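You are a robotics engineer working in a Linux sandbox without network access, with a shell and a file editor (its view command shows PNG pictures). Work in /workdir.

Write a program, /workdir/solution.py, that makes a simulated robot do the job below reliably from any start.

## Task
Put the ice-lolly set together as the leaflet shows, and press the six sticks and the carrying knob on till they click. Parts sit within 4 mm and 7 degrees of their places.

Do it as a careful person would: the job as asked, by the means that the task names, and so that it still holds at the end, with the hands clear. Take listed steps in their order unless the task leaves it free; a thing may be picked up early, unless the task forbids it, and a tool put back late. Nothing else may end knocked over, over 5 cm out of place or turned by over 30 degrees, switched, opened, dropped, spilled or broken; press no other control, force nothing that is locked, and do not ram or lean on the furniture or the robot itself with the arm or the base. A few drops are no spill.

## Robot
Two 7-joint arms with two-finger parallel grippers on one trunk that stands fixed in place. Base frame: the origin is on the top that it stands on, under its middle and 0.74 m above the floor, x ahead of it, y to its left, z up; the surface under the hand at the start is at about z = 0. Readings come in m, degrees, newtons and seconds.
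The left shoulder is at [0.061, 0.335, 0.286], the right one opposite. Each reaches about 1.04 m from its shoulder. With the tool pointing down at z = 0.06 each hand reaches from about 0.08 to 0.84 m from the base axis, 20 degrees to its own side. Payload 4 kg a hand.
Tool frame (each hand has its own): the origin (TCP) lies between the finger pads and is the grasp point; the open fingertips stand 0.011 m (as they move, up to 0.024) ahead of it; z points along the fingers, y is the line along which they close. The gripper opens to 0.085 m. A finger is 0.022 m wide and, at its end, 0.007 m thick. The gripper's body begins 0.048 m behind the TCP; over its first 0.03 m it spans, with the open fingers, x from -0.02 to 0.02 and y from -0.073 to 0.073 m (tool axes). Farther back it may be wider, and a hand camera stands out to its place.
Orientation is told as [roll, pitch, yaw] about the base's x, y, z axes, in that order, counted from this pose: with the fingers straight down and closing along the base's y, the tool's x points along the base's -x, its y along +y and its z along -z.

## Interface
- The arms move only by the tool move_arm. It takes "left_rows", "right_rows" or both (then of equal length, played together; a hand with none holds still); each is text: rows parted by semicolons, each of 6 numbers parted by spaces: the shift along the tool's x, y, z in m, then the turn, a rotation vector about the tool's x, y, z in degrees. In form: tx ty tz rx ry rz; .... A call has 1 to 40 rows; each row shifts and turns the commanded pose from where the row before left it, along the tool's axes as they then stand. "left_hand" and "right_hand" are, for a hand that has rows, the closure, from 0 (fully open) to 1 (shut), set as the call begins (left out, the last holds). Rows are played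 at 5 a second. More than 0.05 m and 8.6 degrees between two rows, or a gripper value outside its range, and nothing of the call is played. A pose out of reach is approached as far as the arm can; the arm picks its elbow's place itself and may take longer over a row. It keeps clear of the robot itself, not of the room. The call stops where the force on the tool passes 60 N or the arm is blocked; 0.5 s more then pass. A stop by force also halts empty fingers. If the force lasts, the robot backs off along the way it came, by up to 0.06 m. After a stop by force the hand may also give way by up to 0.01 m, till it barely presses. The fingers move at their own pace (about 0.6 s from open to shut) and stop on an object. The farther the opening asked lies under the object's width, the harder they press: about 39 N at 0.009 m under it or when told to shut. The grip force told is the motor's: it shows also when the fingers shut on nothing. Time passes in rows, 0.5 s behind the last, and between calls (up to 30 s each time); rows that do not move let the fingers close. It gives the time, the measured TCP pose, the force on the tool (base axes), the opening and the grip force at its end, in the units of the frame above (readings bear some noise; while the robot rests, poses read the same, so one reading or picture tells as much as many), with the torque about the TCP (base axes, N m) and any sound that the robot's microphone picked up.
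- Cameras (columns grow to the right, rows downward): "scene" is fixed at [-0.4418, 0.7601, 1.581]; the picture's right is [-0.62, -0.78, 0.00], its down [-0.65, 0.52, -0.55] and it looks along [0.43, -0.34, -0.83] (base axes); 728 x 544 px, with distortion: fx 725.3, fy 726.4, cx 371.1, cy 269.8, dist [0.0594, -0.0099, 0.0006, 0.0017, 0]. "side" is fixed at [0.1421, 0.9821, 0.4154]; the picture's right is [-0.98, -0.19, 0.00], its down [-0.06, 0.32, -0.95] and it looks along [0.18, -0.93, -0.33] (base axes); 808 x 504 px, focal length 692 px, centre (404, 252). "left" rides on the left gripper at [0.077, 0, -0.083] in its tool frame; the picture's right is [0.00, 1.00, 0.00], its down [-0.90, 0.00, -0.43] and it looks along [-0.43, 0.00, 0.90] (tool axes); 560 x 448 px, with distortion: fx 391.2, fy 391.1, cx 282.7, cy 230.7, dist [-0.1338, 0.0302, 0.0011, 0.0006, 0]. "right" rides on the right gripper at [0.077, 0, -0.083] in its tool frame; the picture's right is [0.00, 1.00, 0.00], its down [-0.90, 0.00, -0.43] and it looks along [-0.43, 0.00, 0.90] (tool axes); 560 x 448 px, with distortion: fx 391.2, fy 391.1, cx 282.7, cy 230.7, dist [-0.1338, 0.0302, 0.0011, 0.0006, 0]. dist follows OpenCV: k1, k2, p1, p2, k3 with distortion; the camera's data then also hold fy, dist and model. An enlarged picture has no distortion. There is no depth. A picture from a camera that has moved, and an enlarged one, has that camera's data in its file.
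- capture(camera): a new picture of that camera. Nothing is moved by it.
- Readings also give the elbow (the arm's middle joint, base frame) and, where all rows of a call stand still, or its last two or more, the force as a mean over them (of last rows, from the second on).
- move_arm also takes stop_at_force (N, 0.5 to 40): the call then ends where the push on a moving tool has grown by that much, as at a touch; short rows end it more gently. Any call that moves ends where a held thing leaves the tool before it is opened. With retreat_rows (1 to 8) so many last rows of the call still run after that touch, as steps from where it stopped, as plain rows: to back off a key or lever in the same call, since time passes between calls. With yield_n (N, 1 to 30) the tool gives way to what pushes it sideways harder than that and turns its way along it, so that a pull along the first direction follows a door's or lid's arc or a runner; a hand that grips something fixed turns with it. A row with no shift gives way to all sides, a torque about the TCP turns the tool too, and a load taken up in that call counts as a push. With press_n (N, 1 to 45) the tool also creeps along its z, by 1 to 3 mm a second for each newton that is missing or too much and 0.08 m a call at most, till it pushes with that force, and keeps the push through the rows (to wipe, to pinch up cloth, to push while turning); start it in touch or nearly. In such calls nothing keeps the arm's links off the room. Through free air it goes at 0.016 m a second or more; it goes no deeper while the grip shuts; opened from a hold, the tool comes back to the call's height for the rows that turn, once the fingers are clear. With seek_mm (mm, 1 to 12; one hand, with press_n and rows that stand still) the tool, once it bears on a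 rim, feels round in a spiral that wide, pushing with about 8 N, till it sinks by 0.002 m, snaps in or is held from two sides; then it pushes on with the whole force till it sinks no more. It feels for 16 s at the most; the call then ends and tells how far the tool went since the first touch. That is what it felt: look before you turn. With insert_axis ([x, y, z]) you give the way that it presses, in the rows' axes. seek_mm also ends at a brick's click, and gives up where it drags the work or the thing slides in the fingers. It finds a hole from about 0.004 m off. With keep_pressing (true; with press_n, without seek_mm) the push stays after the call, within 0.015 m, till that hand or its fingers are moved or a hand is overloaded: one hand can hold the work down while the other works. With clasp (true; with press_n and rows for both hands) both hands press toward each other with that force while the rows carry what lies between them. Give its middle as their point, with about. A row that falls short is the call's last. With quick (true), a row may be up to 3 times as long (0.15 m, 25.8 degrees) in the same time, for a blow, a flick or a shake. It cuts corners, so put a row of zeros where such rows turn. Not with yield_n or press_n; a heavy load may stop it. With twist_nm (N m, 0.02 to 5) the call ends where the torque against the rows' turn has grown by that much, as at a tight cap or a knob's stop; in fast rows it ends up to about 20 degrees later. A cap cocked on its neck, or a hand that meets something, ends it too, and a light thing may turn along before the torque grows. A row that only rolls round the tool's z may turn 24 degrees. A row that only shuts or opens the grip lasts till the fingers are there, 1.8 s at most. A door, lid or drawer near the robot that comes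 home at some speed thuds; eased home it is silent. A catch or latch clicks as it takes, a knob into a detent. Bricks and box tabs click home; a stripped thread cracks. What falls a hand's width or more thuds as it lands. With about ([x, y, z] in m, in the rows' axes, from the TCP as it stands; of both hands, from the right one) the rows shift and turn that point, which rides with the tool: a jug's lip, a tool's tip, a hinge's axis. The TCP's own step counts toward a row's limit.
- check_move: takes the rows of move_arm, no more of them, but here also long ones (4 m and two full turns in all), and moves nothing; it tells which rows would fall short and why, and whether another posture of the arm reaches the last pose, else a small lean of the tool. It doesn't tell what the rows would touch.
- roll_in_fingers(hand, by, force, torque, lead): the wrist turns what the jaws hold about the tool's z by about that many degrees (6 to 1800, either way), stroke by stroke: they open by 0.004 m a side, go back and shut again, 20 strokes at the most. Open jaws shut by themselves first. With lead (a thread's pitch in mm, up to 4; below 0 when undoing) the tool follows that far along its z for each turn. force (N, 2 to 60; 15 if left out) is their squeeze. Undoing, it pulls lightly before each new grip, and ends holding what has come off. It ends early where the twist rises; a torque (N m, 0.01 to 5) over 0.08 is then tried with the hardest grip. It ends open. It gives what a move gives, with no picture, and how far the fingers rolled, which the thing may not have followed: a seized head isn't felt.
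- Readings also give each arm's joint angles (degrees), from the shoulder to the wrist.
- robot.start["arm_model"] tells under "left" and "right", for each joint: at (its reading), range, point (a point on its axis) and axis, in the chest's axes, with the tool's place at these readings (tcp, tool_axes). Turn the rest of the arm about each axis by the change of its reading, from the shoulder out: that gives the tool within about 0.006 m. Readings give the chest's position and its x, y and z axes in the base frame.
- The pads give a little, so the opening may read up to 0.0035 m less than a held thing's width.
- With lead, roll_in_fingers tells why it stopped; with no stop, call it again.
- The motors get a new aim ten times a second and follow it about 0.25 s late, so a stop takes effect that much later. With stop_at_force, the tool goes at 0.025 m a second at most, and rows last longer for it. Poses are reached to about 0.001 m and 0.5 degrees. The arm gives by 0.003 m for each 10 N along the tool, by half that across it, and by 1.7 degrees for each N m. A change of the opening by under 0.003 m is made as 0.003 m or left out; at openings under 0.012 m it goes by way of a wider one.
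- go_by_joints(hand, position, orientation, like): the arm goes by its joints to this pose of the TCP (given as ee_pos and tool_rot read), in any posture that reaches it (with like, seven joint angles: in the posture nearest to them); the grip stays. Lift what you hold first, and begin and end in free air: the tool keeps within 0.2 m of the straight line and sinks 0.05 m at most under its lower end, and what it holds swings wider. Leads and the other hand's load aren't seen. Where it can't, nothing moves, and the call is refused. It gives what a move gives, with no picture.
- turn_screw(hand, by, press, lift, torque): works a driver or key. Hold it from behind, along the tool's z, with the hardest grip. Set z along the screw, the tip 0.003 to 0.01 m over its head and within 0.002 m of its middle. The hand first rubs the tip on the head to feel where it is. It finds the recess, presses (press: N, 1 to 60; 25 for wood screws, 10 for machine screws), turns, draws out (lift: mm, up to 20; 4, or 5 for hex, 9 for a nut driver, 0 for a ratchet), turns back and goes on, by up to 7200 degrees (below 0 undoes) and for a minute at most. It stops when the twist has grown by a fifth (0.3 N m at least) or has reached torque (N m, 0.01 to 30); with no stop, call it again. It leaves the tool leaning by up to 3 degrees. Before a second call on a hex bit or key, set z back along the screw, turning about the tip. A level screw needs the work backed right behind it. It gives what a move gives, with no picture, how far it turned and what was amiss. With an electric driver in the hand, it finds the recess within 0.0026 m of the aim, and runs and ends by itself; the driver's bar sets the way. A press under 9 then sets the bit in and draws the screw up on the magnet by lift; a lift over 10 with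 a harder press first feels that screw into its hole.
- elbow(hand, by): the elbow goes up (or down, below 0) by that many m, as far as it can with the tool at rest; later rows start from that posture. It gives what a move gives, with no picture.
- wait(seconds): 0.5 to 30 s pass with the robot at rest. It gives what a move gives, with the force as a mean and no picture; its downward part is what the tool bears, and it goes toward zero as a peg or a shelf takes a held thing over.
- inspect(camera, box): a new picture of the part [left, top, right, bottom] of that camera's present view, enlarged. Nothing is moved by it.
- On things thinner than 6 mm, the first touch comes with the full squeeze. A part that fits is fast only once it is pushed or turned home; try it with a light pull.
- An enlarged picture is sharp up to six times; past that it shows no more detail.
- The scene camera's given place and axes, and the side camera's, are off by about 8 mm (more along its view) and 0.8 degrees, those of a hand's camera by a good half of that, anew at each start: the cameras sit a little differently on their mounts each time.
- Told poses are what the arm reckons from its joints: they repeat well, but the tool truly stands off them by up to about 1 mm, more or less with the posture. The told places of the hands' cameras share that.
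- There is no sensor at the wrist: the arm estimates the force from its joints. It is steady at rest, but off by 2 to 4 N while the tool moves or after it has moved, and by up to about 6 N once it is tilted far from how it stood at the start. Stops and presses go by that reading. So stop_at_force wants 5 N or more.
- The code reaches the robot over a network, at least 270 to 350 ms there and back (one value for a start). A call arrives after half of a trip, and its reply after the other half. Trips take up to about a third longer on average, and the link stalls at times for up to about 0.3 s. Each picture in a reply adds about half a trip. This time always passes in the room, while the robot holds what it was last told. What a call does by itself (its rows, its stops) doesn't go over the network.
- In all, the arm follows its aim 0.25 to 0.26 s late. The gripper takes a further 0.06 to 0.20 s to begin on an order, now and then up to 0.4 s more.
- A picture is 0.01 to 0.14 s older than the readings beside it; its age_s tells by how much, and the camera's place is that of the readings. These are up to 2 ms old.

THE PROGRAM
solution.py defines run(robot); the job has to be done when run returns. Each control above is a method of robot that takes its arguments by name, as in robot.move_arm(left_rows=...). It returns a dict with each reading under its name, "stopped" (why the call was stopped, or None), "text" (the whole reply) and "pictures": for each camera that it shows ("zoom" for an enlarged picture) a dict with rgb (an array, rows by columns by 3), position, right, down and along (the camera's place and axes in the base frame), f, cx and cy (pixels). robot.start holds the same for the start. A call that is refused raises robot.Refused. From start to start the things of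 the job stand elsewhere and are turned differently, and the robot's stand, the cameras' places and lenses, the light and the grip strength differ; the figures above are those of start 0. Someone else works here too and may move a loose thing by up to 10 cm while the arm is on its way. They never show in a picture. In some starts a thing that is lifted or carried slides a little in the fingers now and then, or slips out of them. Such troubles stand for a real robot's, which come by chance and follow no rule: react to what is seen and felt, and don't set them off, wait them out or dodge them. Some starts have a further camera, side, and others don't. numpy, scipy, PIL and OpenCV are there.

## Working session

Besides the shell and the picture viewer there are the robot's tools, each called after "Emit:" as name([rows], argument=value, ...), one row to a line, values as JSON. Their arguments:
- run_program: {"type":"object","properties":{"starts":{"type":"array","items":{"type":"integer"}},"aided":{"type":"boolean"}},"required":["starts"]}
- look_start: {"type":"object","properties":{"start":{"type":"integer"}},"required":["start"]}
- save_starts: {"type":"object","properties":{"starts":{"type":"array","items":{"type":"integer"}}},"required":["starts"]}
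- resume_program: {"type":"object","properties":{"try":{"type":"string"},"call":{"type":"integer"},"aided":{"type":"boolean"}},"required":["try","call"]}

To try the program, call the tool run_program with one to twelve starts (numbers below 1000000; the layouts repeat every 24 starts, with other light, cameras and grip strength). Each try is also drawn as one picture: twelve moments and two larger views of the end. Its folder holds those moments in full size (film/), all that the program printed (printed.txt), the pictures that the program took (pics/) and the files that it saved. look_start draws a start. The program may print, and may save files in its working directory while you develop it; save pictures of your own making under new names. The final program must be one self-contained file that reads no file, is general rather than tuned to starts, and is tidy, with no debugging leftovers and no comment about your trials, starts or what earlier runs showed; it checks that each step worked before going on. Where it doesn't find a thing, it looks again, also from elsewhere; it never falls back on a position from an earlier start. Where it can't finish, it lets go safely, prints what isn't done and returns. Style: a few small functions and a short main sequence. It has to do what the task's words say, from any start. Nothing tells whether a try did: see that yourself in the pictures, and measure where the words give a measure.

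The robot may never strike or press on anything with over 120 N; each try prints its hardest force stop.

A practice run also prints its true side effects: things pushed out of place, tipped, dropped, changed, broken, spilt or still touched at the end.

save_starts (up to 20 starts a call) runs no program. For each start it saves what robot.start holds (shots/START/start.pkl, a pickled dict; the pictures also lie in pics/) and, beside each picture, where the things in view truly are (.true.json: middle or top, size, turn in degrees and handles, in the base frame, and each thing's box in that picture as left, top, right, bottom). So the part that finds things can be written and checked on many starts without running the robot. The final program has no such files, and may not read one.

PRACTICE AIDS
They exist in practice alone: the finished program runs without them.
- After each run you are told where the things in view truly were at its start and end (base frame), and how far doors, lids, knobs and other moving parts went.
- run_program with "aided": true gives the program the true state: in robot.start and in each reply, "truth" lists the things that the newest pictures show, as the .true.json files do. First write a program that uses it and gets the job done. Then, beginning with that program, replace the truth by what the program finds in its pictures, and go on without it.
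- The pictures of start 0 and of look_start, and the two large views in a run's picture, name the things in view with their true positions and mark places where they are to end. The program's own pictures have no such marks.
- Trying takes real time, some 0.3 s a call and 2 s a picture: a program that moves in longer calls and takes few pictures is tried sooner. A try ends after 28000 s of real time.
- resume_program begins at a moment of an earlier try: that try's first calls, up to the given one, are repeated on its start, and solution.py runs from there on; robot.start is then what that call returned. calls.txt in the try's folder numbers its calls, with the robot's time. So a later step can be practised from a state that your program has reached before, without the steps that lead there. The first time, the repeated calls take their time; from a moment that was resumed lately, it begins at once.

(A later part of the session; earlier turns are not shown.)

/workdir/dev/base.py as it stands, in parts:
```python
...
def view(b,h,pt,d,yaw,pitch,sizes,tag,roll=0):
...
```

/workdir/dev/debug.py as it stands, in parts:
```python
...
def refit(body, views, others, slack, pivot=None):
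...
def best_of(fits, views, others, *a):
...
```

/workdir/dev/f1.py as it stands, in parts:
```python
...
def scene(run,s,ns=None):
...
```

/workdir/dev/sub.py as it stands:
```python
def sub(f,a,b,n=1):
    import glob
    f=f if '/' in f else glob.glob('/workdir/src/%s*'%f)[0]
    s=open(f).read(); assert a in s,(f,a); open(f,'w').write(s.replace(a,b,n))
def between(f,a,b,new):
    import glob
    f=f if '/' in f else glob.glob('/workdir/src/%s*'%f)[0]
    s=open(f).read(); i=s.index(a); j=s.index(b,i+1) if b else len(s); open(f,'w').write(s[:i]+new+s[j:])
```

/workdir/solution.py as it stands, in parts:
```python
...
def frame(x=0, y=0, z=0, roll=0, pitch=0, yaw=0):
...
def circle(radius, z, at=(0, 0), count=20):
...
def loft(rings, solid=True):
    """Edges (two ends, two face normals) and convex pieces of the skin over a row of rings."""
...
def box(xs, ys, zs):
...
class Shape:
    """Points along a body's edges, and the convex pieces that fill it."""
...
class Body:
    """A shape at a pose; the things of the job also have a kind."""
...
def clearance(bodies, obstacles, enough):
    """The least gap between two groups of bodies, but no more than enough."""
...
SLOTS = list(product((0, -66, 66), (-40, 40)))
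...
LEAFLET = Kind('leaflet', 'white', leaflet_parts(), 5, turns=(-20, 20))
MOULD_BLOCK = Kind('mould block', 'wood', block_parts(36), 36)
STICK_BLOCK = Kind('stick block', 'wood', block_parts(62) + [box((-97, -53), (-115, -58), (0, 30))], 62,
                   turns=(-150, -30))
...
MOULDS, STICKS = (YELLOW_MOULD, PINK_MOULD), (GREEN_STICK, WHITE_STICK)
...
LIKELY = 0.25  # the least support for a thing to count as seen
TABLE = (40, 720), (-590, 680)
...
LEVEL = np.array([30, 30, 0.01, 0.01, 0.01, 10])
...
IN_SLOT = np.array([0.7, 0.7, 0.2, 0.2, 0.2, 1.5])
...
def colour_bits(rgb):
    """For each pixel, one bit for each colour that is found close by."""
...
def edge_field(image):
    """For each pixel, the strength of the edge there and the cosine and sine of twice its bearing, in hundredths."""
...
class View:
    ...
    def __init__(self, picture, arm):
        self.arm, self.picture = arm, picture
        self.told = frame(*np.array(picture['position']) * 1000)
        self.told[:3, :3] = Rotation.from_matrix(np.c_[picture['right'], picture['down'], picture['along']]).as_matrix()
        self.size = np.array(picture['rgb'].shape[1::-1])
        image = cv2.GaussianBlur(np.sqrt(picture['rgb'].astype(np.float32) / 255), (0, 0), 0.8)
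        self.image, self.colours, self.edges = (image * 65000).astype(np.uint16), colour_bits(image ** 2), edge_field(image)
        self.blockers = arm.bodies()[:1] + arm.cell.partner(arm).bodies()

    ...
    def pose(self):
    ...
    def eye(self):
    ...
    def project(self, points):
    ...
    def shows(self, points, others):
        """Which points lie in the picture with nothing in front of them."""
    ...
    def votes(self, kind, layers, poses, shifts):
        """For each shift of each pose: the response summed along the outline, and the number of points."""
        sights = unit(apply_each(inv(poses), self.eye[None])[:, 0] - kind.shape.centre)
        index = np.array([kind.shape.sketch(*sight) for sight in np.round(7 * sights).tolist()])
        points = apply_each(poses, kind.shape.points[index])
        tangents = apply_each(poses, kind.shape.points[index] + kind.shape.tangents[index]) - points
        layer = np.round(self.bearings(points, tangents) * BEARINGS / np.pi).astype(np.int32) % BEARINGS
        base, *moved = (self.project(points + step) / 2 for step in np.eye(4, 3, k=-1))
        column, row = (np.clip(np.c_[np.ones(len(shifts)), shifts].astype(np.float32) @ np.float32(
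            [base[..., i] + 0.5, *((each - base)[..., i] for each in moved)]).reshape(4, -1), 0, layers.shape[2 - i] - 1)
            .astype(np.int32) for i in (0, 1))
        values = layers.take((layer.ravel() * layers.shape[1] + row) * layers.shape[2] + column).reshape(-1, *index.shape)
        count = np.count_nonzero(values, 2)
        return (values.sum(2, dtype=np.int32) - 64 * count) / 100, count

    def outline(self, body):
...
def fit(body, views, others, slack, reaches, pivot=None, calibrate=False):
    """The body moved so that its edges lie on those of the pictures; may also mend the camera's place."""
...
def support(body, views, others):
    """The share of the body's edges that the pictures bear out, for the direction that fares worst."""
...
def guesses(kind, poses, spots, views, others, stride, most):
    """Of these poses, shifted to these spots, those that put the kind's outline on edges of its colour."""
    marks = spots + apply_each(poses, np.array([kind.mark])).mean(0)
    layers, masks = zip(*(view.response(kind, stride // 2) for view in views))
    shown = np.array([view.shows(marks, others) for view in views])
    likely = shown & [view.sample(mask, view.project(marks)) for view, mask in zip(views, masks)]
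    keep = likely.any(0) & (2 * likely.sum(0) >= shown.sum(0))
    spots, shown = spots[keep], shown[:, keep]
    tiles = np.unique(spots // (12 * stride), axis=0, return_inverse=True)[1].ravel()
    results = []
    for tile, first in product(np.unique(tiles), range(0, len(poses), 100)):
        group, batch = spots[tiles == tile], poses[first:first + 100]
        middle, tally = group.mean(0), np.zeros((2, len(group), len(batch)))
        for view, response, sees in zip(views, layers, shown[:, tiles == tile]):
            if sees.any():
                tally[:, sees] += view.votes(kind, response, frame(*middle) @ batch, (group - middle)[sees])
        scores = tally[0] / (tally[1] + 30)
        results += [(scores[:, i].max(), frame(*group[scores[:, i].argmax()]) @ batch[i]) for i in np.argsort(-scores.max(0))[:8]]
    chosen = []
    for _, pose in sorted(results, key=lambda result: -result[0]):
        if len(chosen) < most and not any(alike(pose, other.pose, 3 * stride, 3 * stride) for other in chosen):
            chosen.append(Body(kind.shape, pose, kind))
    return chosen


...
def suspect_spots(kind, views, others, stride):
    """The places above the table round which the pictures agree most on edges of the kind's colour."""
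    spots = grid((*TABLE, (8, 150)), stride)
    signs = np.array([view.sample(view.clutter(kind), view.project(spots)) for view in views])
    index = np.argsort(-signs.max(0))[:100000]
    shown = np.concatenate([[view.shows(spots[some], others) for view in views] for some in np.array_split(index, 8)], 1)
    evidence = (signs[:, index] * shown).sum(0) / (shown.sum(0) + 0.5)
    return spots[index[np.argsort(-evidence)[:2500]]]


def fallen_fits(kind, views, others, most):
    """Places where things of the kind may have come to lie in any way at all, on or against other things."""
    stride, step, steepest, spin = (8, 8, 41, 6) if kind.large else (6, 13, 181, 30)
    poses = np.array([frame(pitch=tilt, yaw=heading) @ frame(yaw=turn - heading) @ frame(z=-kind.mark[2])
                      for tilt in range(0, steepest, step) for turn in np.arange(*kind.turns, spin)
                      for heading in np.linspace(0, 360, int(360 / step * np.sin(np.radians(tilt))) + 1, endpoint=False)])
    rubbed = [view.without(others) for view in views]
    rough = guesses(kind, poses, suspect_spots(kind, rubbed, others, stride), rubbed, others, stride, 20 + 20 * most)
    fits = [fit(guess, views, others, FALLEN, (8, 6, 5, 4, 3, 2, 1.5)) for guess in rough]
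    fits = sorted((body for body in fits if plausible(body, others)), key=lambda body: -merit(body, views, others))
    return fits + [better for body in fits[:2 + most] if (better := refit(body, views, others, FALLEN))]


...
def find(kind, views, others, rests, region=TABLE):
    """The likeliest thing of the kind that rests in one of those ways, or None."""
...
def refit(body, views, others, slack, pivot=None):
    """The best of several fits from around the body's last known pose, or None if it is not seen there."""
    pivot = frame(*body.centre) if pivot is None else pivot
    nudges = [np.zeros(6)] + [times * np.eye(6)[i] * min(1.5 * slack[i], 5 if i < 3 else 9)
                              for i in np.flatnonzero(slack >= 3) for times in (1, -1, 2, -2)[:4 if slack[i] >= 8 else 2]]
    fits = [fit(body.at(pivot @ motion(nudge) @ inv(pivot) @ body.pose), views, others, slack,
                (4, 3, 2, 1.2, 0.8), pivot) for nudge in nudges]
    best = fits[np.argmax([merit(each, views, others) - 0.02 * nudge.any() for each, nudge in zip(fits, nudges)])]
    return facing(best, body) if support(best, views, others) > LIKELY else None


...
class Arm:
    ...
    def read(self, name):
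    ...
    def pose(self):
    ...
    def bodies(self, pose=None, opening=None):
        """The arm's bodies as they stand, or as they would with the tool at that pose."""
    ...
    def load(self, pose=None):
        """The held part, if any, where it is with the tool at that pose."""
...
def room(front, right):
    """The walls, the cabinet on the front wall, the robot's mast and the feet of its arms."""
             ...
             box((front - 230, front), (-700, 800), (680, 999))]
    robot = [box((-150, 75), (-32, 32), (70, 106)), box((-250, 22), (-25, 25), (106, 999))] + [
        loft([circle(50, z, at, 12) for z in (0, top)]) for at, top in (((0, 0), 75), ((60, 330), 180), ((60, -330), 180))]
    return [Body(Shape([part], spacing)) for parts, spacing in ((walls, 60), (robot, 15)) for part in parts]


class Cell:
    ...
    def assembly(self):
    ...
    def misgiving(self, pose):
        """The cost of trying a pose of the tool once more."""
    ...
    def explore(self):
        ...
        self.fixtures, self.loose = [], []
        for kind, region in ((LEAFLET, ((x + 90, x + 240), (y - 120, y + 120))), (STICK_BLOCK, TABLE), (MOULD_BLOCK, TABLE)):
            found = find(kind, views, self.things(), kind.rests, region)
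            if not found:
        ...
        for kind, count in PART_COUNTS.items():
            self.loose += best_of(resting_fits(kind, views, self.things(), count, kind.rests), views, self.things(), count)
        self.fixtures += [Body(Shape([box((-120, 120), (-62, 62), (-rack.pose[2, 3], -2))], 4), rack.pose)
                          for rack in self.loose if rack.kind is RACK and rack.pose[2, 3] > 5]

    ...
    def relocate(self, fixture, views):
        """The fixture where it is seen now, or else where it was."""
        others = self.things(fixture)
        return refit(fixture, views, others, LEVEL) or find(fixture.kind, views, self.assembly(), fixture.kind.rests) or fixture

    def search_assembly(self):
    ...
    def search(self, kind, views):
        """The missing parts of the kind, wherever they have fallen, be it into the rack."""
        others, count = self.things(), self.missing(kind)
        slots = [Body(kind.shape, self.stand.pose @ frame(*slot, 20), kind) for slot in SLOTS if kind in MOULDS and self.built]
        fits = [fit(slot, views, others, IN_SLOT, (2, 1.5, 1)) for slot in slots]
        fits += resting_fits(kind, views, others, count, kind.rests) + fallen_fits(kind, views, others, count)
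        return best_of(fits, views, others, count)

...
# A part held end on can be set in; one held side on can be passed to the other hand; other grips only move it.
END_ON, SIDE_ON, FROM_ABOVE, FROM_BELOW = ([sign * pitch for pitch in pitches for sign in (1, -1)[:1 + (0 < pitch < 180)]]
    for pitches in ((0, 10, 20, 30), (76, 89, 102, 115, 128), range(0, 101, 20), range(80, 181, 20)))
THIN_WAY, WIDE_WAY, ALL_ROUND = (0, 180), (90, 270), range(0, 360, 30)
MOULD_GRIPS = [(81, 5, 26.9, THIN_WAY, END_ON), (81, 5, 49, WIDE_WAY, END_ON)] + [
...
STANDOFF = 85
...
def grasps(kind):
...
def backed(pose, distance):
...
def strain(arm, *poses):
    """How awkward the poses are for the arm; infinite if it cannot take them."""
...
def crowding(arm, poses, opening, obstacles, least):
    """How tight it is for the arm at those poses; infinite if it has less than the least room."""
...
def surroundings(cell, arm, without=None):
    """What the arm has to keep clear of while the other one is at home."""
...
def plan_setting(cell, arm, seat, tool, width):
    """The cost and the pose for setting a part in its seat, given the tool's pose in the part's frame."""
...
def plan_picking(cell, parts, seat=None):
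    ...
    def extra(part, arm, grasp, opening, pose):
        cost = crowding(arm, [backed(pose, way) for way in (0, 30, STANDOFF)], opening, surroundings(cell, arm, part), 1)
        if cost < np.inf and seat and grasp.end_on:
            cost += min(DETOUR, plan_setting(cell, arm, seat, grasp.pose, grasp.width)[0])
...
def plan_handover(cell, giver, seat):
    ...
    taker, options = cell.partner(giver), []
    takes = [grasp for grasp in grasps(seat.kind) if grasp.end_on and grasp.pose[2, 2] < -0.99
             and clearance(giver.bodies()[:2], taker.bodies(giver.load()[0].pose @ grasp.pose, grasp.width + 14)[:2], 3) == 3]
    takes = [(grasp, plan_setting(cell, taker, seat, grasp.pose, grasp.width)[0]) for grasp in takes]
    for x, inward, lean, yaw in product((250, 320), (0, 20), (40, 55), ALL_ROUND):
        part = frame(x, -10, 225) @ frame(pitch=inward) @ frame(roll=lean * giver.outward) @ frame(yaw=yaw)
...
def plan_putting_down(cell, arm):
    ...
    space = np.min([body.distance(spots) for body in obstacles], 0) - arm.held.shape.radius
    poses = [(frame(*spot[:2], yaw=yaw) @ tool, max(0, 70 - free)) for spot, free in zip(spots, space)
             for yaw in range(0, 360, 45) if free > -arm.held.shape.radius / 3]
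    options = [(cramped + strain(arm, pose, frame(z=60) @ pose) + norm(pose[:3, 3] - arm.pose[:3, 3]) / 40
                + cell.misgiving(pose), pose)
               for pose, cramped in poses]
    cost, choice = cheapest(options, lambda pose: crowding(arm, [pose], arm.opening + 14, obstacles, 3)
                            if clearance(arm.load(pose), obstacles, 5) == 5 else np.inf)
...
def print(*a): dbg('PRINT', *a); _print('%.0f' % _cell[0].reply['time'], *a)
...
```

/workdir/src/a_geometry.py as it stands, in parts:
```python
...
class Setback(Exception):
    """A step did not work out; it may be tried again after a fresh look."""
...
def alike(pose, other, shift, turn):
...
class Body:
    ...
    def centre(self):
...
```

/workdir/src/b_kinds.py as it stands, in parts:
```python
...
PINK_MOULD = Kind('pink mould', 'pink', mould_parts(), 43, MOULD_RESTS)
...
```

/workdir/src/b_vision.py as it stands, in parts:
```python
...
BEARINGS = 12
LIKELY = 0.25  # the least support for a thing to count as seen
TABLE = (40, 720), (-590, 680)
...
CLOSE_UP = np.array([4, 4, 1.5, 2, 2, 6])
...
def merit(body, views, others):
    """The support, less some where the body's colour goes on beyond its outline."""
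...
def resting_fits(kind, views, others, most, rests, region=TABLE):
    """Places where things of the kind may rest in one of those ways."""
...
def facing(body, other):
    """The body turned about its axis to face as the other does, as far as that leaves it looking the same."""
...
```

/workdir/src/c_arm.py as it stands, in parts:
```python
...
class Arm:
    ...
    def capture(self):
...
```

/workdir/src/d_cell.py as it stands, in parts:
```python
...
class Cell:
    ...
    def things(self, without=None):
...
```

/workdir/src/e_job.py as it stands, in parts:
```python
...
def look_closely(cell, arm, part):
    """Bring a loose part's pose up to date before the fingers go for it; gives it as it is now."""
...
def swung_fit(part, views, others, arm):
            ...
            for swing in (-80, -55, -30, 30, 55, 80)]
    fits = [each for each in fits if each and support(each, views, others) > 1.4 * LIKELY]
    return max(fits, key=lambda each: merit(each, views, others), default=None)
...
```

```bash
cd /workdir; python3 - <<'E'
import sys; sys.path.insert(0,'dev')
from sub import *
between('e_', 'def look_closely', 'def pick_up', '''def look_closely(cell, arm, part):
    """Bring a loose part's pose up to date before the fingers go for it; gives it as it is now."""
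    cell.loose.remove(part)
    views, others, near = [arm.capture()], cell.things(), [(at - 70, at + 70) for at in part.centre[:2]]
    expected = refit(part, views, others, CLOSE_UP)
    fits = best_of(resting_fits(part.kind, views, others, 1, part.kind.rests, near), views, others)
    fits += [expected] if expected else []
    if not fits:
        raise Setback(f'the {part.kind.name} is not where it was')
    cell.loose.append(facing(max(fits, key=lambda each: merit(each, views, others) + 0.06 * (each is expected)), part))
    return cell.loose[-1]


''')
E
sed -n '/^def look_closely/,/^def pick_up/p' src/e_job.py; cat dev/f1.py; cat dev/build.py; cat dev/debug.py; cat dev/shift.py; grep -n "otherwise\|not where" runs/019_start61/log.txt | head -20
```

```text
def look_closely(cell, arm, part):
    """Bring a loose part's pose up to date before the fingers go for it; gives it as it is now."""
    cell.loose.remove(part)
    views, others, near = [arm.capture()], cell.things(), [(at - 70, at + 70) for at in part.centre[:2]]
    expected = refit(part, views, others, CLOSE_UP)
    fits = best_of(resting_fits(part.kind, views, others, 1, part.kind.rests, near), views, others)
    fits += [expected] if expected else []
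    if not fits:
        raise Setback(f'the {part.kind.name} is not where it was')
    cell.loose.append(facing(max(fits, key=lambda each: merit(each, views, others) + 0.06 * (each is expected)), part))
    return cell.loose[-1]


def pick_up(cell, parts, seat=None):
from v5 import *
import resource,ast
class R_: pass
def scene(run,s,ns=None):
    d='runs/%03d_start%d/'%(run,s)
    ns=ns or ast.literal_eval(open(d+'printed.txt').read().strip().splitlines()[-1].split(' ',1)[1])
    E=[pickle.load(open(d+'v%03d.pkl'%n,'rb')) for n in ns]; R_.start=E[0]['reply']; c=Cell(R_); vs=[]; T={}
    for a,e in zip(c.arms,E[0]['cam']): a.camera_error=e
    for e in E:
        c.reply=e['reply']; vs.append(View(e['pic'],c.arms[e['side']=='left']))
        for t in e.get('truth') or []:
            if t['name'] in NAMES: T[(t['name'],tuple(np.round(t['centre'],2)))]=t
    B=[Body(K[n].shape,p,K[n]) for n,p in E[0]['things']]
    c.stand=B[0]; i=[j for j,b in enumerate(B) if b.kind is LEAFLET][0]
    c.built=[b.at(inv(c.stand.pose)@b.pose) for b in B[1:i]]; c.fixtures=B[i:i+3]; c.loose=B[i+3:]
    c.fixtures+=[Body(Shape([box((-120,120),(-62,62),(-18,-2))],4),p) for p in E[0].get('fix',[])[3:]]
    c.surveys=1
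    return c,vs,list(T.values())
if __name__=='__main__':
  ims=[];lab=[]
  for s in map(int,sys.argv[3:]):
    c,vs,T=scene(int(sys.argv[1]),s); old=list(c.loose); t=time.process_time(); c.take_stock(vs); out=[]
    near=lambda b:min([(norm(np.array(t['centre'])*1000-b.centre),t['tilt']) for t in T if NAMES[t['name']] is b.kind]+[(999,0)])
    for b in c.loose:
        e,tilt=near(b)
        if e>4 or not any(alike(b.pose,o.pose,8,10) for o in old):
            o=c.things(b); out.append('%s%s e%.0f s%.2f m%.2f t%.0f/%.0f'%('**'*int(e>5),b.kind.name[:7],e,support(b,vs,o),merit(b,vs,o),np.degrees(np.arccos(b.pose[2,2])),tilt))
    for t_ in T:
        k=NAMES[t_['name']]; p=np.array(t_['centre'])*1000
        if k in PART_COUNTS and not any(b.kind is k and norm(b.centre-p)<5 for b in c.loose+c.assembly()):
            out.append('MISSED %s %s t%s'%(k.name,p.round(),t_['tilt'])); b=Body(k.shape,frame(*p)@frame(*-k.shape.centre),k)
            for v in sorted(vs,key=lambda v:norm(v.project(p[None])[0]-(280,180)))[:3]:
                im=draw(v,[x for x in c.loose if x.kind is k],c.things(),2); u=(v.project(p[None])[0]*2).astype(int).clip(0,[1120,896]); im=np.pad(im,((300,300),(300,300),(0,0)))
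                ims.append(cv2.resize(im[u[1]+180:u[1]+420,u[0]+180:u[0]+420],(180,180))); lab.append('%d %s'%(s,k.name))
    print(s,'%.0fs %dMB'%(time.process_time()-t,resource.getrusage(0).ru_maxrss//1024),'; '.join(out),flush=True)
  if ims: mont(ims[:24],'v/%s.png'%sys.argv[2],6,labels=lab)
import sys,glob,os
os.chdir('/workdir')
parts=[open(f).read() for f in sorted(glob.glob('src/[a-e]_*.py'))]
src=''.join(parts).rstrip()+'\n'
for extra in sys.argv[1:]: src+='\n\n'+open(extra).read()
open('solution.py','w').write(src); print(len(src.splitlines()),'lines')
# ---- development only
import pickle as _pk, time as _tm, traceback as _tb, re as _re
_log = open('log.txt', 'w'); _n = [0]; _t0 = _tm.time(); _cell = []; _print = print; _truth = {}
def _show(p): return ' '.join('%.1f' % v for v in np.r_[p[:3, 3], Rotation.from_matrix(p[:3, :3]).as_euler('xyz', degrees=True)])
def _v(a): return ' '.join('%.1f' % v for v in a)
def dbg(*a): _print('%3d %5.0f' % (_n[0], _cell[0].reply['time'] if _cell else 0), *a, file=_log, flush=True)
def print(*a): dbg('PRINT', *a); _print('%.0f' % _cell[0].reply['time'], *a)
_init = Cell.__init__
def _i(s, r): _init(s, r); _cell.append(s)
Cell.__init__ = _i
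_call = Cell.call
def _c(s, name, **k):
    _n[0] += 1; r = _call(s, name, **k)
    side = k.get('hand') or ('left' if 'left_rows' in k else 'right'); a = s.arms[side == 'left']
    extra = ' '.join('%s=%.2g' % (x[-5:], y) for x, y in k.items() if 'rows' not in x and x not in ('like', 'position', 'orientation', 'hand', 'insert_axis'))
    txt = [l for l in r['text'].splitlines() if not _re.match(r'(left|right|time|chest|head)', l)]
    dbg(' .', name.replace('move_arm', ''), side[0].upper(), k.get(side + '_rows', '').count(';') + 1, extra, _v(a.pose[:3, 3]), 'w%.1f' % a.opening, 'F', _v(a.read('ft_force')), 'q', str(a.read('joint angles').round().astype(int).tolist()).replace(' ', ''), 'ey%.0f' % (a.read('elbow')[1] * 1000), ' | '.join(txt))
    return r
_play = Arm.play
def _pl(s, poses, *a, **k):
    r = _play(s, poses, *a, **k); e = step_between(poses[-1], s.pose)
    if norm(e[:3]) > 2.2 or norm(e[3:]) > 1: dbg('   off', _v(e))
    return r
Arm.play = _pl
Cell.call = _c
_cap = Arm.capture
def _cp(s):
    _n[0] += 1; r = s.cell.robot.capture(camera=s.side); v = View(r['pictures'][s.side], s); v.n = _n[0]; c = s.cell
    pack = lambda bs: [(b.kind.name, b.pose) for b in bs if b and b.kind]
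    _pk.dump(dict(truth=r.get('truth'), fix=[b.pose for b in c.fixtures], side=s.side, pic=v.picture, reply={k: x for k, x in c.reply.items() if k != 'pictures'}, cam=[a.camera_error for a in c.arms], things=pack(c.things()), held=pack(s.load()), other=pack(c.partner(s).load())), open('v%03d.pkl' % v.n, 'wb'))
    return v
Arm.capture = _cp
def _draw(v, b, others, name):
    im = v.picture['rgb'].copy(); p, _ = v.outline(b); p = p[v.shows(p, others)]
    for u in v.project(p): cv2.circle(im, (int(u[0] * 16), int(u[1] * 16)), 8, (255, 0, 0), -1, cv2.LINE_AA, 4)
    cv2.imwrite('o%03d_%s.jpg' % (v.n, name.replace(' ', '_')), im[..., ::-1])
_refit = refit
def refit(body, views, others, slack, pivot=None):
    r = _refit(body, views, others, slack, pivot); b = r or body
    dbg('refit', body.kind.name, 'v%d' % views[0].n, 'sup %.2f' % support(b, views, others), 'NONE' if r is None else 'd ' + _v(step_between(body.pose, r.pose)), 'at', _show(b.pose))
    for v in views if len(views) <= 3 else (): _draw(v, b, others, body.kind.name)
    return r
_best = best_of
def best_of(fits, views, others, *a):
    r = _best(fits, views, others, *a)
    if fits: dbg('best', fits[0].kind.name, 'v%d' % views[0].n, ['%.2f %s' % (support(b, views, others), _show(b.pose)) for b in r])
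    return r
def _wrap(name, fmt):
    f = globals()[name]
    def g(*a, **k):
        t = _tm.time(); r = f(*a, **k); dbg(name, '%.1fs' % (_tm.time() - t), fmt(r, *a)); return r
    globals()[name] = g
_wrap('plan_picking', lambda r, *a: r[1] and ('%.0f' % r[0], r[1][0].kind.name, _show(r[1][0].pose), r[1][1].side, r[1][2].width, r[1][3], _show(r[1][4] @ TOOL_DOWN)))
_wrap('plan_handover', lambda r, *a: (_show(r[0] @ TOOL_DOWN), r[1].width))
_wrap('check_hold', lambda r, c, arm, v: _show(arm.held.pose @ TOOL_DOWN))
_wrap('target', lambda r, c, seat, v: _v(step_between(c.stand.pose @ seat.pose, r)))
_wrap('plan_putting_down', lambda r, *a: _show(r @ TOOL_DOWN))
_wrap('fallen_fits', lambda r, *a: len(r))
_pt = Arm.plan_travel
def _ptr(s, goal, op):
    t = _tm.time()
    try: r = _pt(s, goal, op)
    except Setback:
        _pk.dump(dict(side=s.side, goal=goal, op=op, held=s.held and (s.held.kind.name, s.held.pose)), open('noway%03d.pkl' % _n[0], 'wb')); s.capture(); raise
    if len(r) > 2 or _tm.time() - t > 3: dbg('route %.0fs' % (_tm.time() - t), [_v(p[:3, 3]) for p in r])
    return r
Arm.plan_travel = _ptr
_wrap('room', lambda r, *a: a)
_run = run
def run(robot):
    try: _run(robot)
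    except Exception: dbg(_tb.format_exc()); raise
    finally: _print('real %.0f' % (_tm.time() - _t0))
# dev: falsifies where things are believed to be, as if someone had moved them
import random as _rd2
_sh = {}; _fill = fill; _lu2 = line_up
def _r(cell):
    if 'r' not in _sh:
        _sh['r'] = r = _rd2.Random(int(cell.robot.start['pictures']['left']['rgb'].sum())); _sh['parts'] = r.sample(range(14), 3); _sh['stand'] = [r.choice([0, 0, 1, 3, 5, 6]), r.randrange(7, 14)]
    return _sh['r']
def _away(r, body, ok):
    for _ in range(200):
        c = frame(*body.centre); b = body.at(frame(*frame(yaw=r.uniform(0, 360))[:2, 0] * r.uniform(25, 100)) @ c @ frame(yaw=r.uniform(-15, 15)) @ inv(c) @ body.pose)
        if ok(b): return b
    return body
def fill(cell, seat):
    r, n = _r(cell), len(cell.built)
    if n in _sh['parts'] and not any(a.held for a in cell.arms):
        _sh['parts'].remove(n); parts = [p for p in cell.loose if p.kind is seat.kind]
        if parts:
            ch = plan_picking(cell, parts, seat)[1]
            if ch and (ch[0].pose[2, 3] < 20):
                p = ch[0]; q = _away(r, p, lambda b: b.centre[0] > 170 and clearance([b], cell.room + [t for t in cell.things(p) if t.kind], 15) == 15)
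                cell.loose[cell.loose.index(p)] = q; dbg('SHIFT', p.kind.name, _show(p.pose), '->', _show(q.pose))
    return _fill(cell, seat)
def line_up(cell, arm, seat):
    r, n = _r(cell), len(cell.built)
    if n in _sh['stand'] and not cell.wary:
        _sh['stand'].remove(n); p = cell.stand
        cell.stand = _away(r, p, lambda b: b.centre[0] > 230 and clearance([b], cell.room + cell.fixtures, 5) == 5); dbg('SHIFT stand', n, _show(p.pose), '->', _show(cell.stand.pose))
    return _lu2(cell, arm, seat)
90: 74   170 PRINT the white stick lies otherwise than it seemed
282:215   453 PRINT the pink mould lies otherwise than it seemed
294:224   473 PRINT the pink mould lies otherwise than it seemed
306:233   494 PRINT the pink mould lies otherwise than it seemed
318:242   515 PRINT the pink mould lies otherwise than it seemed
330:251   536 PRINT the pink mould lies otherwise than it seemed
403:309   656 PRINT the rack is not where it was
539:419   882 PRINT the rack is not where it was
736:573  1204 PRINT the white stick lies otherwise than it seemed
```

```bash
cd /workdir; python3 dev/build.py >/dev/null; cp solution.py /tmp/sol_new.py; head -5 dev/v5.py; cat > dev/q5.py <<'E'
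from f1 import *
import re
n=0
for d in sorted(glob.glob('runs/01[%s]_*'%sys.argv[1])):
    run,s=int(d[5:8]),int(d.split('start')[1]); L=open(d+'/log.txt').read().splitlines(); wait=None
    for l in L:
        m=re.search(r"plan_picking .*?s \('\d+', '(.*?)', '(.*?)'",l)
        if m: wait=m
        m=re.search(r"refit (.*) v(\d+) sup (\S+) (NONE|d)",l)
        if m and wait:
            if m[1]==wait[1]:
                c,vs,T=scene(run,s,[int(m[2])]); p=np.array(wait[2].split(),float); part=min(c.loose,key=lambda b:norm(b.pose[:3,3]-p[:3])); 
                c.loose.remove(part); o=c.things()
                ex=refit(part,vs,o,CLOSE_UP); near=[(a-70,a+70) for a in part.centre[:2]]
                rf=resting_fits(part.kind,vs,o,1,part.kind.rests,near)
                key=lambda e:merit(e,vs,o)+.06*(e is ex)
                old=max([f for f in [ex]+rf if f],key=key,default=None); n+=1
                if old and support(old,vs,o)<LIKELY: old=None
                new=max(best_of(rf,vs,o)+([ex] if ex else []),key=key,default=None)
                if old is not new or new is not ex:
                    f=lambda b:'None' if b is None else 'EX' if b is ex else '%.2f %s'%(merit(b,vs,o),(b.centre-part.centre).round())
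                    print(run,s,m[2],part.kind.name,'ex %s'%(ex and '%.2f'%merit(ex,vs,o)),'| same' if old is new else '| old '+f(old),'| new',f(new),flush=True)
            wait=None
print(n)
E
export OMP_NUM_THREADS=1 OPENBLAS_NUM_THREADS=1; nproc; (for k in 6 7 8 9; do timeout 560 python3 dev/q5.py $k > /tmp/q5_$k.txt 2>&1 & done; wait); cat /tmp/q5_*.txt
```

```text
from off import *
K={k.name:k for k in NAMES.values()}
def cached(s):
    c,vs=load(sorted(glob.glob(f'runs/008_start{s}'))[-1]); ce,out=pickle.load(open(f'v/c{s}.pkl','rb'))
    for a,e in zip(c.arms,ce): a.camera_error=e
1
84
17 66 373 white stick ex 0.49 | same | new 0.60 [ 2. -3.  1.]
17 66 392 white stick ex None | same | new 0.54 [-6.  9. -1.]
17 67 156 yellow mould ex 0.56 | same | new 0.64 [-1.  2. -3.]
17 70 423 green stick ex None | same | new 0.58 [ 6. -6. -1.]
61
18 51 233 green stick ex 0.19 | same | new 0.52 [2. 1. 3.]
18 52 474 green stick ex 0.56 | same | new 0.64 [-0. -0. -1.]
105
19 48 245 green stick ex None | same | new 0.61 [ 24. -49.  -1.]
19 48 353 green stick ex None | same | new 0.53 [-56.  48.  -0.]
19 48 517 white stick ex None | same | new 0.48 [-55.   3.  -2.]
19 50 98 yellow mould ex None | same | new 0.58 [-8. 31.  1.]
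19 50 459 white stick ex None | same | new 0.27 [ 77. -31.  -3.]
19 50 469 white stick ex 0.34 | same | new 0.66 [ 6. -1.  2.]
19 54 162 yellow mould ex None | same | new 0.59 [22. 15. -1.]
19 54 434 green stick ex None | same | new 0.47 [  2. -66.   3.]
19 55 142 yellow mould ex None | same | new 0.59 [-30. -64.  -1.]
19 55 179 yellow mould ex None | same | new 0.56 [  4. -63.   2.]
19 55 487 white stick ex None | same | new 0.46 [-16.  34.  -1.]
19 60 91 rack ex None | same | new 0.40 [ 14. -77.   0.]
19 61 74 white stick ex 0.26 | same | new 0.54 [ 3. -2.  0.]
19 61 215 pink mould ex 0.51 | same | new 0.65 [-62.  -9.   8.]
19 61 224 pink mould ex 0.49 | same | new 0.62 [61.  9. -6.]
19 61 233 pink mould ex 0.52 | same | new 0.60 [-63. -11.   5.]
19 61 242 pink mould ex 0.47 | same | new 0.69 [64. 10. -5.]
19 61 251 pink mould ex None | same | new 0.61 [-66. -75.   0.]
19 61 573 white stick ex None | same | new 0.60 [-14.  68.  -2.]
109
```

```bash
cd /workdir; export OMP_NUM_THREADS=1 OPENBLAS_NUM_THREADS=1; grep -n "SHIFT\|PRINT\|plan_picking" runs/019_start61/log.txt | sed -n 1,30p | cut -c1-200; cd dev; python3 - <<'E'
import os; os.chdir('/workdir')
import sys; sys.path.insert(0,'dev')
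from f1 import *
for n in (215,224,233,242,251):
    c,vs,T=scene(19,61,[n])
    print(n,[(b.centre.round().tolist()) for b in c.loose if b.kind is PINK_MOULD])
E
```

```text
74: 70   133 plan_picking 0.2s ('15', 'green stick', '191.7 -234.3 12.8 103.0 -0.2 35.3', 'left', 48.5, 62.5, '192.9 -236.1 24.7 -0.2 -1.0 125.3')
75: 70   133 plan_picking 0.1s ('15', 'green stick', '191.7 -234.3 12.8 103.0 -0.2 35.3', 'left', 48.5, 62.5, '192.9 -236.1 24.7 -0.2 -1.0 125.3')
76: 70   133 plan_picking 0.3s ('29', 'green stick', '163.6 73.4 14.3 101.9 0.3 -123.3', 'right', 48.5, 62.5, '162.0 74.4 26.3 0.3 0.1 -33.3')
77: 70   133 plan_picking 0.3s ('28', 'green stick', '163.6 73.4 14.3 101.9 0.3 -123.3', 'left', 9, 23, '184.9 59.3 35.9 -0.3 -13.1 146.8')
78: 70   133 plan_picking 0.2s ('15', 'green stick', '362.4 -383.4 12.6 101.5 -0.0 174.6', 'right', 48.5, 62.5, '362.8 -378.6 25.3 -0.0 -12.5 -95.4')
79: 70   133 plan_picking 0.2s ('15', 'green stick', '362.4 -383.4 12.6 101.5 -0.0 174.6', 'right', 48.5, 62.5, '362.8 -378.6 25.3 -0.0 -12.5 -95.4')
80: 70   133 plan_picking 0.4s ('28', 'white stick', '171.1 -33.5 13.9 102.9 0.0 82.4', 'left', 48.5, 62.5, '173.3 -33.8 25.8 0.0 -0.9 172.4')
81: 70   133 plan_picking 0.4s ('21', 'white stick', '171.1 -33.5 13.9 102.9 0.0 82.4', 'right', 8.8, 22.8, '179.8 -4.0 37.0 -13.3 -14.7 -94.2')
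82: 70   133 plan_picking 0.2s ('61', 'white stick', '387.2 -54.8 14.8 78.9 0.1 -119.0', 'right', 8.8, 22.8, '406.4 -30.9 38.0 -11.5 -14.6 -116.1')
83: 70   133 plan_picking 0.1s ('11', 'white stick', '387.2 -54.8 14.8 78.9 0.1 -119.0', 'right', 8.8, 22.8, '403.4 -36.5 38.8 -11.1 0.1 -119.0')
84: 70   133 plan_picking 0.1s ('11', 'white stick', '387.2 -54.8 14.8 78.9 0.1 -119.0', 'right', 8.8, 22.8, '403.4 -36.5 38.8 -11.1 0.1 -119.0')
90: 74   170 PRINT the white stick lies otherwise than it seemed
97: 79   181 plan_picking 0.1s ('15', 'green stick', '191.7 -234.3 12.8 103.0 -0.2 35.3', 'left', 48.5, 62.5, '192.9 -236.1 24.7 -0.2 -1.0 125.3')
98: 79   181 plan_picking 0.1s ('15', 'green stick', '191.7 -234.3 12.8 103.0 -0.2 35.3', 'left', 48.5, 62.5, '192.9 -236.1 24.7 -0.2 -1.0 125.3')
99: 79   181 plan_picking 0.3s ('29', 'green stick', '163.6 73.4 14.3 101.9 0.3 -123.3', 'right', 48.5, 62.5, '162.0 74.4 26.3 0.3 0.1 -33.3')
100: 79   181 plan_picking 0.3s ('28', 'green stick', '163.6 73.4 14.3 101.9 0.3 -123.3', 'left', 9, 23, '184.9 59.3 35.9 -0.3 -13.1 146.8')
101: 79   181 plan_picking 0.1s ('15', 'green stick', '362.4 -383.4 12.6 101.5 -0.0 174.6', 'right', 48.5, 62.5, '362.8 -378.6 25.3 -0.0 -12.5 -95.4')
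102: 79   181 plan_picking 0.2s ('15', 'green stick', '362.4 -383.4 12.6 101.5 -0.0 174.6', 'right', 48.5, 62.5, '362.8 -378.6 25.3 -0.0 -12.5 -95.4')
103: 79   181 plan_picking 0.4s ('28', 'white stick', '171.1 -33.5 13.9 102.9 0.0 82.4', 'left', 48.5, 62.5, '173.3 -33.8 25.8 0.0 -0.9 172.4')
104: 79   181 plan_picking 0.4s ('21', 'white stick', '171.1 -33.5 13.9 102.9 0.0 82.4', 'right', 8.8, 22.8, '179.8 -4.0 37.0 -13.3 -14.7 -94.2')
105: 79   181 plan_picking 1.8s ('82', 'white stick', '390.5 -57.1 12.1 103.1 -0.6 -116.2', 'left', 8.8, 22.8, '406.2 -25.7 33.6 -7.5 24.9 40.3')
106: 79   181 plan_picking 0.1s ('15', 'white stick', '390.5 -57.1 12.1 103.1 -0.6 -116.2', 'right', 8.8, 22.8, '396.7 -33.1 35.8 13.1 -0.6 -116.2')
107: 79   181 plan_picking 0.1s ('15', 'white stick', '390.5 -57.1 12.1 103.1 -0.6 -116.2', 'right', 8.8, 22.8, '396.7 -33.1 35.8 13.1 -0.6 -116.2')
126: 95   221 plan_picking 0.4s ('17', 'rack', '209.6 330.4 18.0 0.0 -0.0 91.0', 'left', 20, 34, '216.6 330.5 53.3 -0.0 -20.0 -179.0')
163:128   290 plan_picking 1.1s ('13', 'yellow mould', '406.3 132.3 -0.0 0.2 -0.1 53.8', 'left', 49, 63, '406.5 132.0 97.3 -0.1 -0.2 143.8')
191:148   325 plan_picking 0.4s ('9', 'yellow mould', '524.9 454.2 -0.7 -0.5 -1.0 16.2', 'left', 26.9, 40.9, '523.0 454.5 99.2 0.5 1.0 -163.8')
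221:170   362 plan_picking 0.5s ('21', 'yellow mould', '168.5 144.9 0.1 -0.0 -0.4 168.2', 'left', 26.9, 40.9, '172.7 144.0 101.6 -0.0 -10.4 168.2')
250:191   401 plan_picking 1.0s ('13', 'pink mould', '386.0 340.3 6.2 0.3 -0.4 90.1', 'left', 49, 63, '386.4 339.6 103.5 -0.4 -0.3 -179.9')
251:191   401 SHIFT pink mould 386.0 340.3 6.2 0.3 -0.4 90.1 -> 452.3 415.1 6.2 0.3 -0.4 103.9
252:191   401 plan_picking 1.2s ('15', 'pink mould', '392.9 495.3 -1.5 -0.3 0.0 56.0', 'left', 49, 63, '395.0 493.8 97.5 0.0 -9.7 146.0')
215 [[449.0, 349.0, 42.0], [453.0, 415.0, 49.0]]
224 [[453.0, 415.0, 49.0], [387.0, 340.0, 49.0]]
233 [[453.0, 415.0, 49.0], [448.0, 349.0, 43.0]]
242 [[453.0, 415.0, 49.0], [386.0, 339.0, 48.0]]
251 [[453.0, 415.0, 49.0], [449.0, 349.0, 43.0]]
```

```bash
cd /workdir; python3 - <<'E'
import sys; sys.path.insert(0,'dev')
from sub import *
between('e_', 'def look_closely', 'def pick_up', '''def look_closely(cell, arm, part):
    """Bring a loose part's pose up to date before the fingers go for it; gives it as it is now."""
    cell.loose.remove(part)
    views, others = [arm.capture()], cell.things()
    expected = refit(part, views, others, CLOSE_UP)
    reach = 25 if expected and support(expected, views, others) > SURE else 70
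    region = [(at - reach, at + reach) for at in part.centre[:2]]
    fits = best_of(resting_fits(part.kind, views, others, 1, part.kind.rests, region), views, others)
    fits += [expected] if expected else []
    if not fits:
        raise Setback(f'the {part.kind.name} is not where it was')
    seen = max(fits, key=lambda each: merit(each, views, others) + 0.06 * (each is expected))
    cell.loose.append(facing(seen, part))
    return cell.loose[-1]


''')
sub('e_','support(each, views, others) > 1.4 * LIKELY]','support(each, views, others) > SURE]')
sub('b_vision',"LIKELY = 0.25  # the least support for a thing to count as seen","LIKELY, SURE = 0.25, 0.35  # the least support for a thing to count as seen, and as clearly seen")
E
python3 dev/build.py; python3 - <<'E'
s=open('/workdir/dev/q5.py').read()
s=s.replace("new=max(best_of(rf,vs,o)+([ex] if ex else []),key=key,default=None)","rr=25 if ex and support(ex,vs,o)>SURE else 70; rf2=resting_fits(part.kind,vs,o,1,part.kind.rests,[(a-rr,a+rr) for a in part.centre[:2]]); new=max(best_of(rf2,vs,o)+([ex] if ex else []),key=key,default=None)")
s=s.replace("if old is not new or new is not ex:","if (old is None)!=(new is None) or old and (not alike(old.pose,facing(new,old).pose,1.5,3)):")
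open('/workdir/dev/q5.py','w').write(s)
E
export OMP_NUM_THREADS=1 OPENBLAS_NUM_THREADS=1; time timeout 570 python3 dev/q5.py 6789; awk 'length>120 {print FILENAME": "FNR": "length}' src/*.py
```

```text
1571 lines
19 61 215 pink mould ex 0.51 | old 0.65 [-62.  -9.   8.] | new EX
19 61 224 pink mould ex 0.49 | old 0.62 [61.  9. -6.] | new EX
19 61 233 pink mould ex 0.52 | old 0.60 [-63. -11.   5.] | new EX
19 61 242 pink mould ex 0.47 | old 0.69 [64. 10. -5.] | new EX
359
src/b_vision.py: 59: 124
src/b_vision.py: 170: 121
src/b_vision.py: 172: 122
src/b_vision.py: 282: 130
src/b_vision.py: 310: 121
src/b_vision.py: 320: 122
src/b_vision.py: 355: 122
src/d_cell.py: 20: 123
src/d_cell.py: 130: 125
src/d_cell.py: 138: 123
src/d_cell.py: 160: 128
src/d_cell.py: 171: 127
src/e_job.py: 5: 122
src/e_job.py: 126: 121
src/e_job.py: 157: 126
real	7m30.587s
user	7m17.750s
sys	0m5.448s
```

```bash
cd /workdir; python3 - <<'E'
import sys; sys.path.insert(0,'dev')
from sub import *
sub('b_vision',"        self.image, self.colours, self.edges = (image * 65000).astype(np.uint16), colour_bits(image ** 2), edge_field(image)\n",
"        self.image = (image * 65000).astype(np.uint16)\n        self.colours, self.edges = colour_bits(image ** 2), edge_field(image)\n")
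between('b_vision',"        base, *moved = (self.project","        count = np.count_nonzero",
'''        base, *moved = (self.project(points + step) / 2 for step in np.eye(4, 3, k=-1))
        linear = np.float32([base + 0.5, *(each - base for each in moved)]).reshape(4, -1, 2)
        amounts = np.c_[np.ones(len(shifts)), shifts].astype(np.float32)
        column, row = (np.clip(amounts @ linear[..., i].copy(), 0, layers.shape[2 - i] - 1).astype(np.int32)
                       for i in (0, 1))
        cells = (layer.ravel() * layers.shape[1] + row) * layers.shape[2] + column
        values = layers.take(cells).reshape(-1, *index.shape)
''')
sub('b_vision',"        results += [(scores[:, i].max(), frame(*group[scores[:, i].argmax()]) @ batch[i]) for i in np.argsort(-scores.max(0))[:8]]\n",
"        results += [(scores[:, i].max(), frame(*group[scores[:, i].argmax()]) @ batch[i])\n                    for i in np.argsort(-scores.max(0))[:8]]\n")
sub('b_vision',"    shown = np.concatenate([[view.shows(spots[some], others) for view in views] for some in np.array_split(index, 8)], 1)\n",
"    shown = np.hstack([[view.shows(spots[some], others) for view in views] for some in np.array_split(index, 8)])\n")
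sub('b_vision','''    poses = np.array([frame(pitch=tilt, yaw=heading) @ frame(yaw=turn - heading) @ frame(z=-kind.mark[2])
                      for tilt in range(0, steepest, step) for turn in np.arange(*kind.turns, spin)
                      for heading in np.linspace(0, 360, int(360 / step * np.sin(np.radians(tilt))) + 1, endpoint=False)])
''','''    headings = {tilt: np.linspace(0, 360, int(360 / step * np.sin(np.radians(tilt))) + 1, endpoint=False)
                for tilt in range(0, steepest, step)}
    poses = np.array([frame(pitch=tilt, yaw=heading) @ frame(yaw=turn - heading) @ frame(z=-kind.mark[2])
                      for tilt in headings for turn in np.arange(*kind.turns, spin) for heading in headings[tilt]])
''')
sub('b_vision','''    nudges = [np.zeros(6)] + [times * np.eye(6)[i] * min(1.5 * slack[i], 5 if i < 3 else 9)
                              for i in np.flatnonzero(slack >= 3) for times in (1, -1, 2, -2)[:4 if slack[i] >= 8 else 2]]
''','''    nudges = [np.zeros(6)] + [times * np.eye(6)[i] * min(1.5 * slack[i], 5 if i < 3 else 9)
                              for i in np.flatnonzero(slack >= 3)
                              for times in ((1, -1, 2, -2) if slack[i] >= 8 else (1, -1))]
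''')
sub('d_','''    robot = [box((-150, 75), (-32, 32), (70, 106)), box((-250, 22), (-25, 25), (106, 999))] + [
        loft([circle(50, z, at, 12) for z in (0, top)]) for at, top in (((0, 0), 75), ((60, 330), 180), ((60, -330), 180))]
    return [Body(Shape([part], spacing)) for parts, spacing in ((walls, 60), (robot, 15)) for part in parts]
''','''    mast = [box((-150, 75), (-32, 32), (70, 106)), box((-250, 22), (-25, 25), (106, 999))]
    feet = [loft([circle(50, z, at, 12) for z in (0, top)])
            for at, top in (((0, 0), 75), ((60, 330), 180), ((60, -330), 180))]
    return [Body(Shape([part], spacing)) for parts, spacing in ((walls, 60), (mast + feet, 15)) for part in parts]
''')
sub('d_','''        for kind, region in ((LEAFLET, ((x + 90, x + 240), (y - 120, y + 120))), (STICK_BLOCK, TABLE), (MOULD_BLOCK, TABLE)):
''','''        behind_stand = (x + 90, x + 240), (y - 120, y + 120)
        for kind, region in (LEAFLET, behind_stand), (STICK_BLOCK, TABLE), (MOULD_BLOCK, TABLE):
''')
sub('d_','''            self.loose += best_of(resting_fits(kind, views, self.things(), count, kind.rests), views, self.things(), count)
''','''            fits = resting_fits(kind, views, self.things(), count, kind.rests)
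            self.loose += best_of(fits, views, self.things(), count)
''')
sub('d_','''        others = self.things(fixture)
        return refit(fixture, views, others, LEVEL) or find(fixture.kind, views, self.assembly(), fixture.kind.rests) or fixture
''','''        return (refit(fixture, views, self.things(fixture), LEVEL)
                or find(fixture.kind, views, self.assembly(), fixture.kind.rests) or fixture)
''')
sub('d_','''        slots = [Body(kind.shape, self.stand.pose @ frame(*slot, 20), kind) for slot in SLOTS if kind in MOULDS and self.built]
        fits = [fit(slot, views, others, IN_SLOT, (2, 1.5, 1)) for slot in slots]
''','''        slots = [self.stand.pose @ frame(*slot, 20) for slot in SLOTS if kind in MOULDS and self.built]
        fits = [fit(Body(kind.shape, slot, kind), views, others, IN_SLOT, (2, 1.5, 1)) for slot in slots]
''')
sub('e_','''END_ON, SIDE_ON, FROM_ABOVE, FROM_BELOW = ([sign * pitch for pitch in pitches for sign in (1, -1)[:1 + (0 < pitch < 180)]]
    for pitches in ((0, 10, 20, 30), (76, 89, 102, 115, 128), range(0, 101, 20), range(80, 181, 20)))
''','''END_ON = 0, 10, -10, 20, -20, 30, -30
SIDE_ON = 76, -76, 89, -89, 102, -102, 115, -115, 128, -128
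FROM_ABOVE = 0, 20, -20, 40, -40, 60, -60, 80, -80, 100, -100
FROM_BELOW = 80, -80, 100, -100, 120, -120, 140, -140, 160, -160, 180
''')
sub('e_','''        cost = crowding(arm, [backed(pose, way) for way in (0, 30, STANDOFF)], opening, surroundings(cell, arm, part), 1)
''','''        approach = [backed(pose, way) for way in (0, 30, STANDOFF)]
        cost = crowding(arm, approach, opening, surroundings(cell, arm, part), 1)
''')
sub('e_','''    takes = [grasp for grasp in grasps(seat.kind) if grasp.end_on and grasp.pose[2, 2] < -0.99
             and clearance(giver.bodies()[:2], taker.bodies(giver.load()[0].pose @ grasp.pose, grasp.width + 14)[:2], 3) == 3]
    takes = [(grasp, plan_setting(cell, taker, seat, grasp.pose, grasp.width)[0]) for grasp in takes]
''','''    hands = {grasp: taker.bodies(giver.load()[0].pose @ grasp.pose, grasp.width + 14)[:2]
             for grasp in grasps(seat.kind) if grasp.end_on and grasp.pose[2, 2] < -0.99}
    takes = [(grasp, plan_setting(cell, taker, seat, grasp.pose, grasp.width)[0])
             for grasp, hand in hands.items() if clearance(giver.bodies()[:2], hand, 3) == 3]
''')
sub('e_','''    poses = [(frame(*spot[:2], yaw=yaw) @ tool, max(0, 70 - free)) for spot, free in zip(spots, space)
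             for yaw in range(0, 360, 45) if free > -arm.held.shape.radius / 3]
    options = [(cramped + strain(arm, pose, frame(z=60) @ pose) + norm(pose[:3, 3] - arm.pose[:3, 3]) / 40
                + cell.misgiving(pose), pose)
               for pose, cramped in poses]
''','''    poses = [(frame(*spot[:2], yaw=yaw) @ tool, max(0, 70 - free)) for spot, free in zip(spots, space)
             for yaw in range(0, 360, 45) if free > -arm.held.shape.radius / 3]
    options = [(cramped + strain(arm, pose, frame(z=60) @ pose) + norm(pose[:3, 3] - arm.pose[:3, 3]) / 40
                + cell.misgiving(pose), pose) for pose, cramped in poses]
''')
E
python3 dev/build.py; awk 'length>120 {print FILENAME": "FNR": "length}' src/*.py
python3 - <<'E'
import ast,re,collections
s=open('/workdir/solution.py').read(); t=ast.parse(s)
words=collections.Counter(re.findall(r'[A-Za-z_]\w*',s))
for n in ast.walk(t):
    if isinstance(n,(ast.FunctionDef,ast.ClassDef)) and words[n.name]<2: print('unused',n.name)
    if isinstance(n,ast.Attribute) and isinstance(n.ctx,ast.Store) and words[n.attr]<2: print('unused attr',n.attr)
    if isinstance(n,ast.FunctionDef):
        loads={m.id for m in ast.walk(n) if isinstance(m,ast.Name) and isinstance(m.ctx,ast.Load)}
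        for m in ast.walk(n):
            if isinstance(m,ast.Name) and isinstance(m.ctx,ast.Store) and m.id not in loads and m.id!='_': print('unused local',n.name,m.id)
        for a in n.args.args:
            if a.arg not in loads and a.arg!='self': print('unused arg',n.name,a.arg)
for n in t.body:
    if isinstance(n,ast.Assign):
        for m in ast.walk(n):
            if isinstance(m,ast.Name) and isinstance(m.ctx,ast.Store) and words[m.id]<2: print('unused global',m.id)
import builtins
defined={m.id for m in ast.walk(t) if isinstance(m,ast.Name) and isinstance(m.ctx,ast.Store)}|{a.arg for m in ast.walk(t) if isinstance(m,ast.arguments) for a in m.args+[x for x in (m.vararg,m.kwarg) if x]+m.kwonlyargs}|{n.name for n in ast.walk(t) if isinstance(n,(ast.FunctionDef,ast.ClassDef))}|{(a.asname or a.name) for n in ast.walk(t) if isinstance(n,(ast.Import,ast.ImportFrom)) for a in n.names}|set(dir(builtins))|{n.name for n in ast.walk(t) if isinstance(n,ast.ExceptHandler)}
print({m.id for m in ast.walk(t) if isinstance(m,ast.Name)}-defined)
E
```

```text
1583 lines
unused local support points
unused local plan_putting_down cost
set()
```

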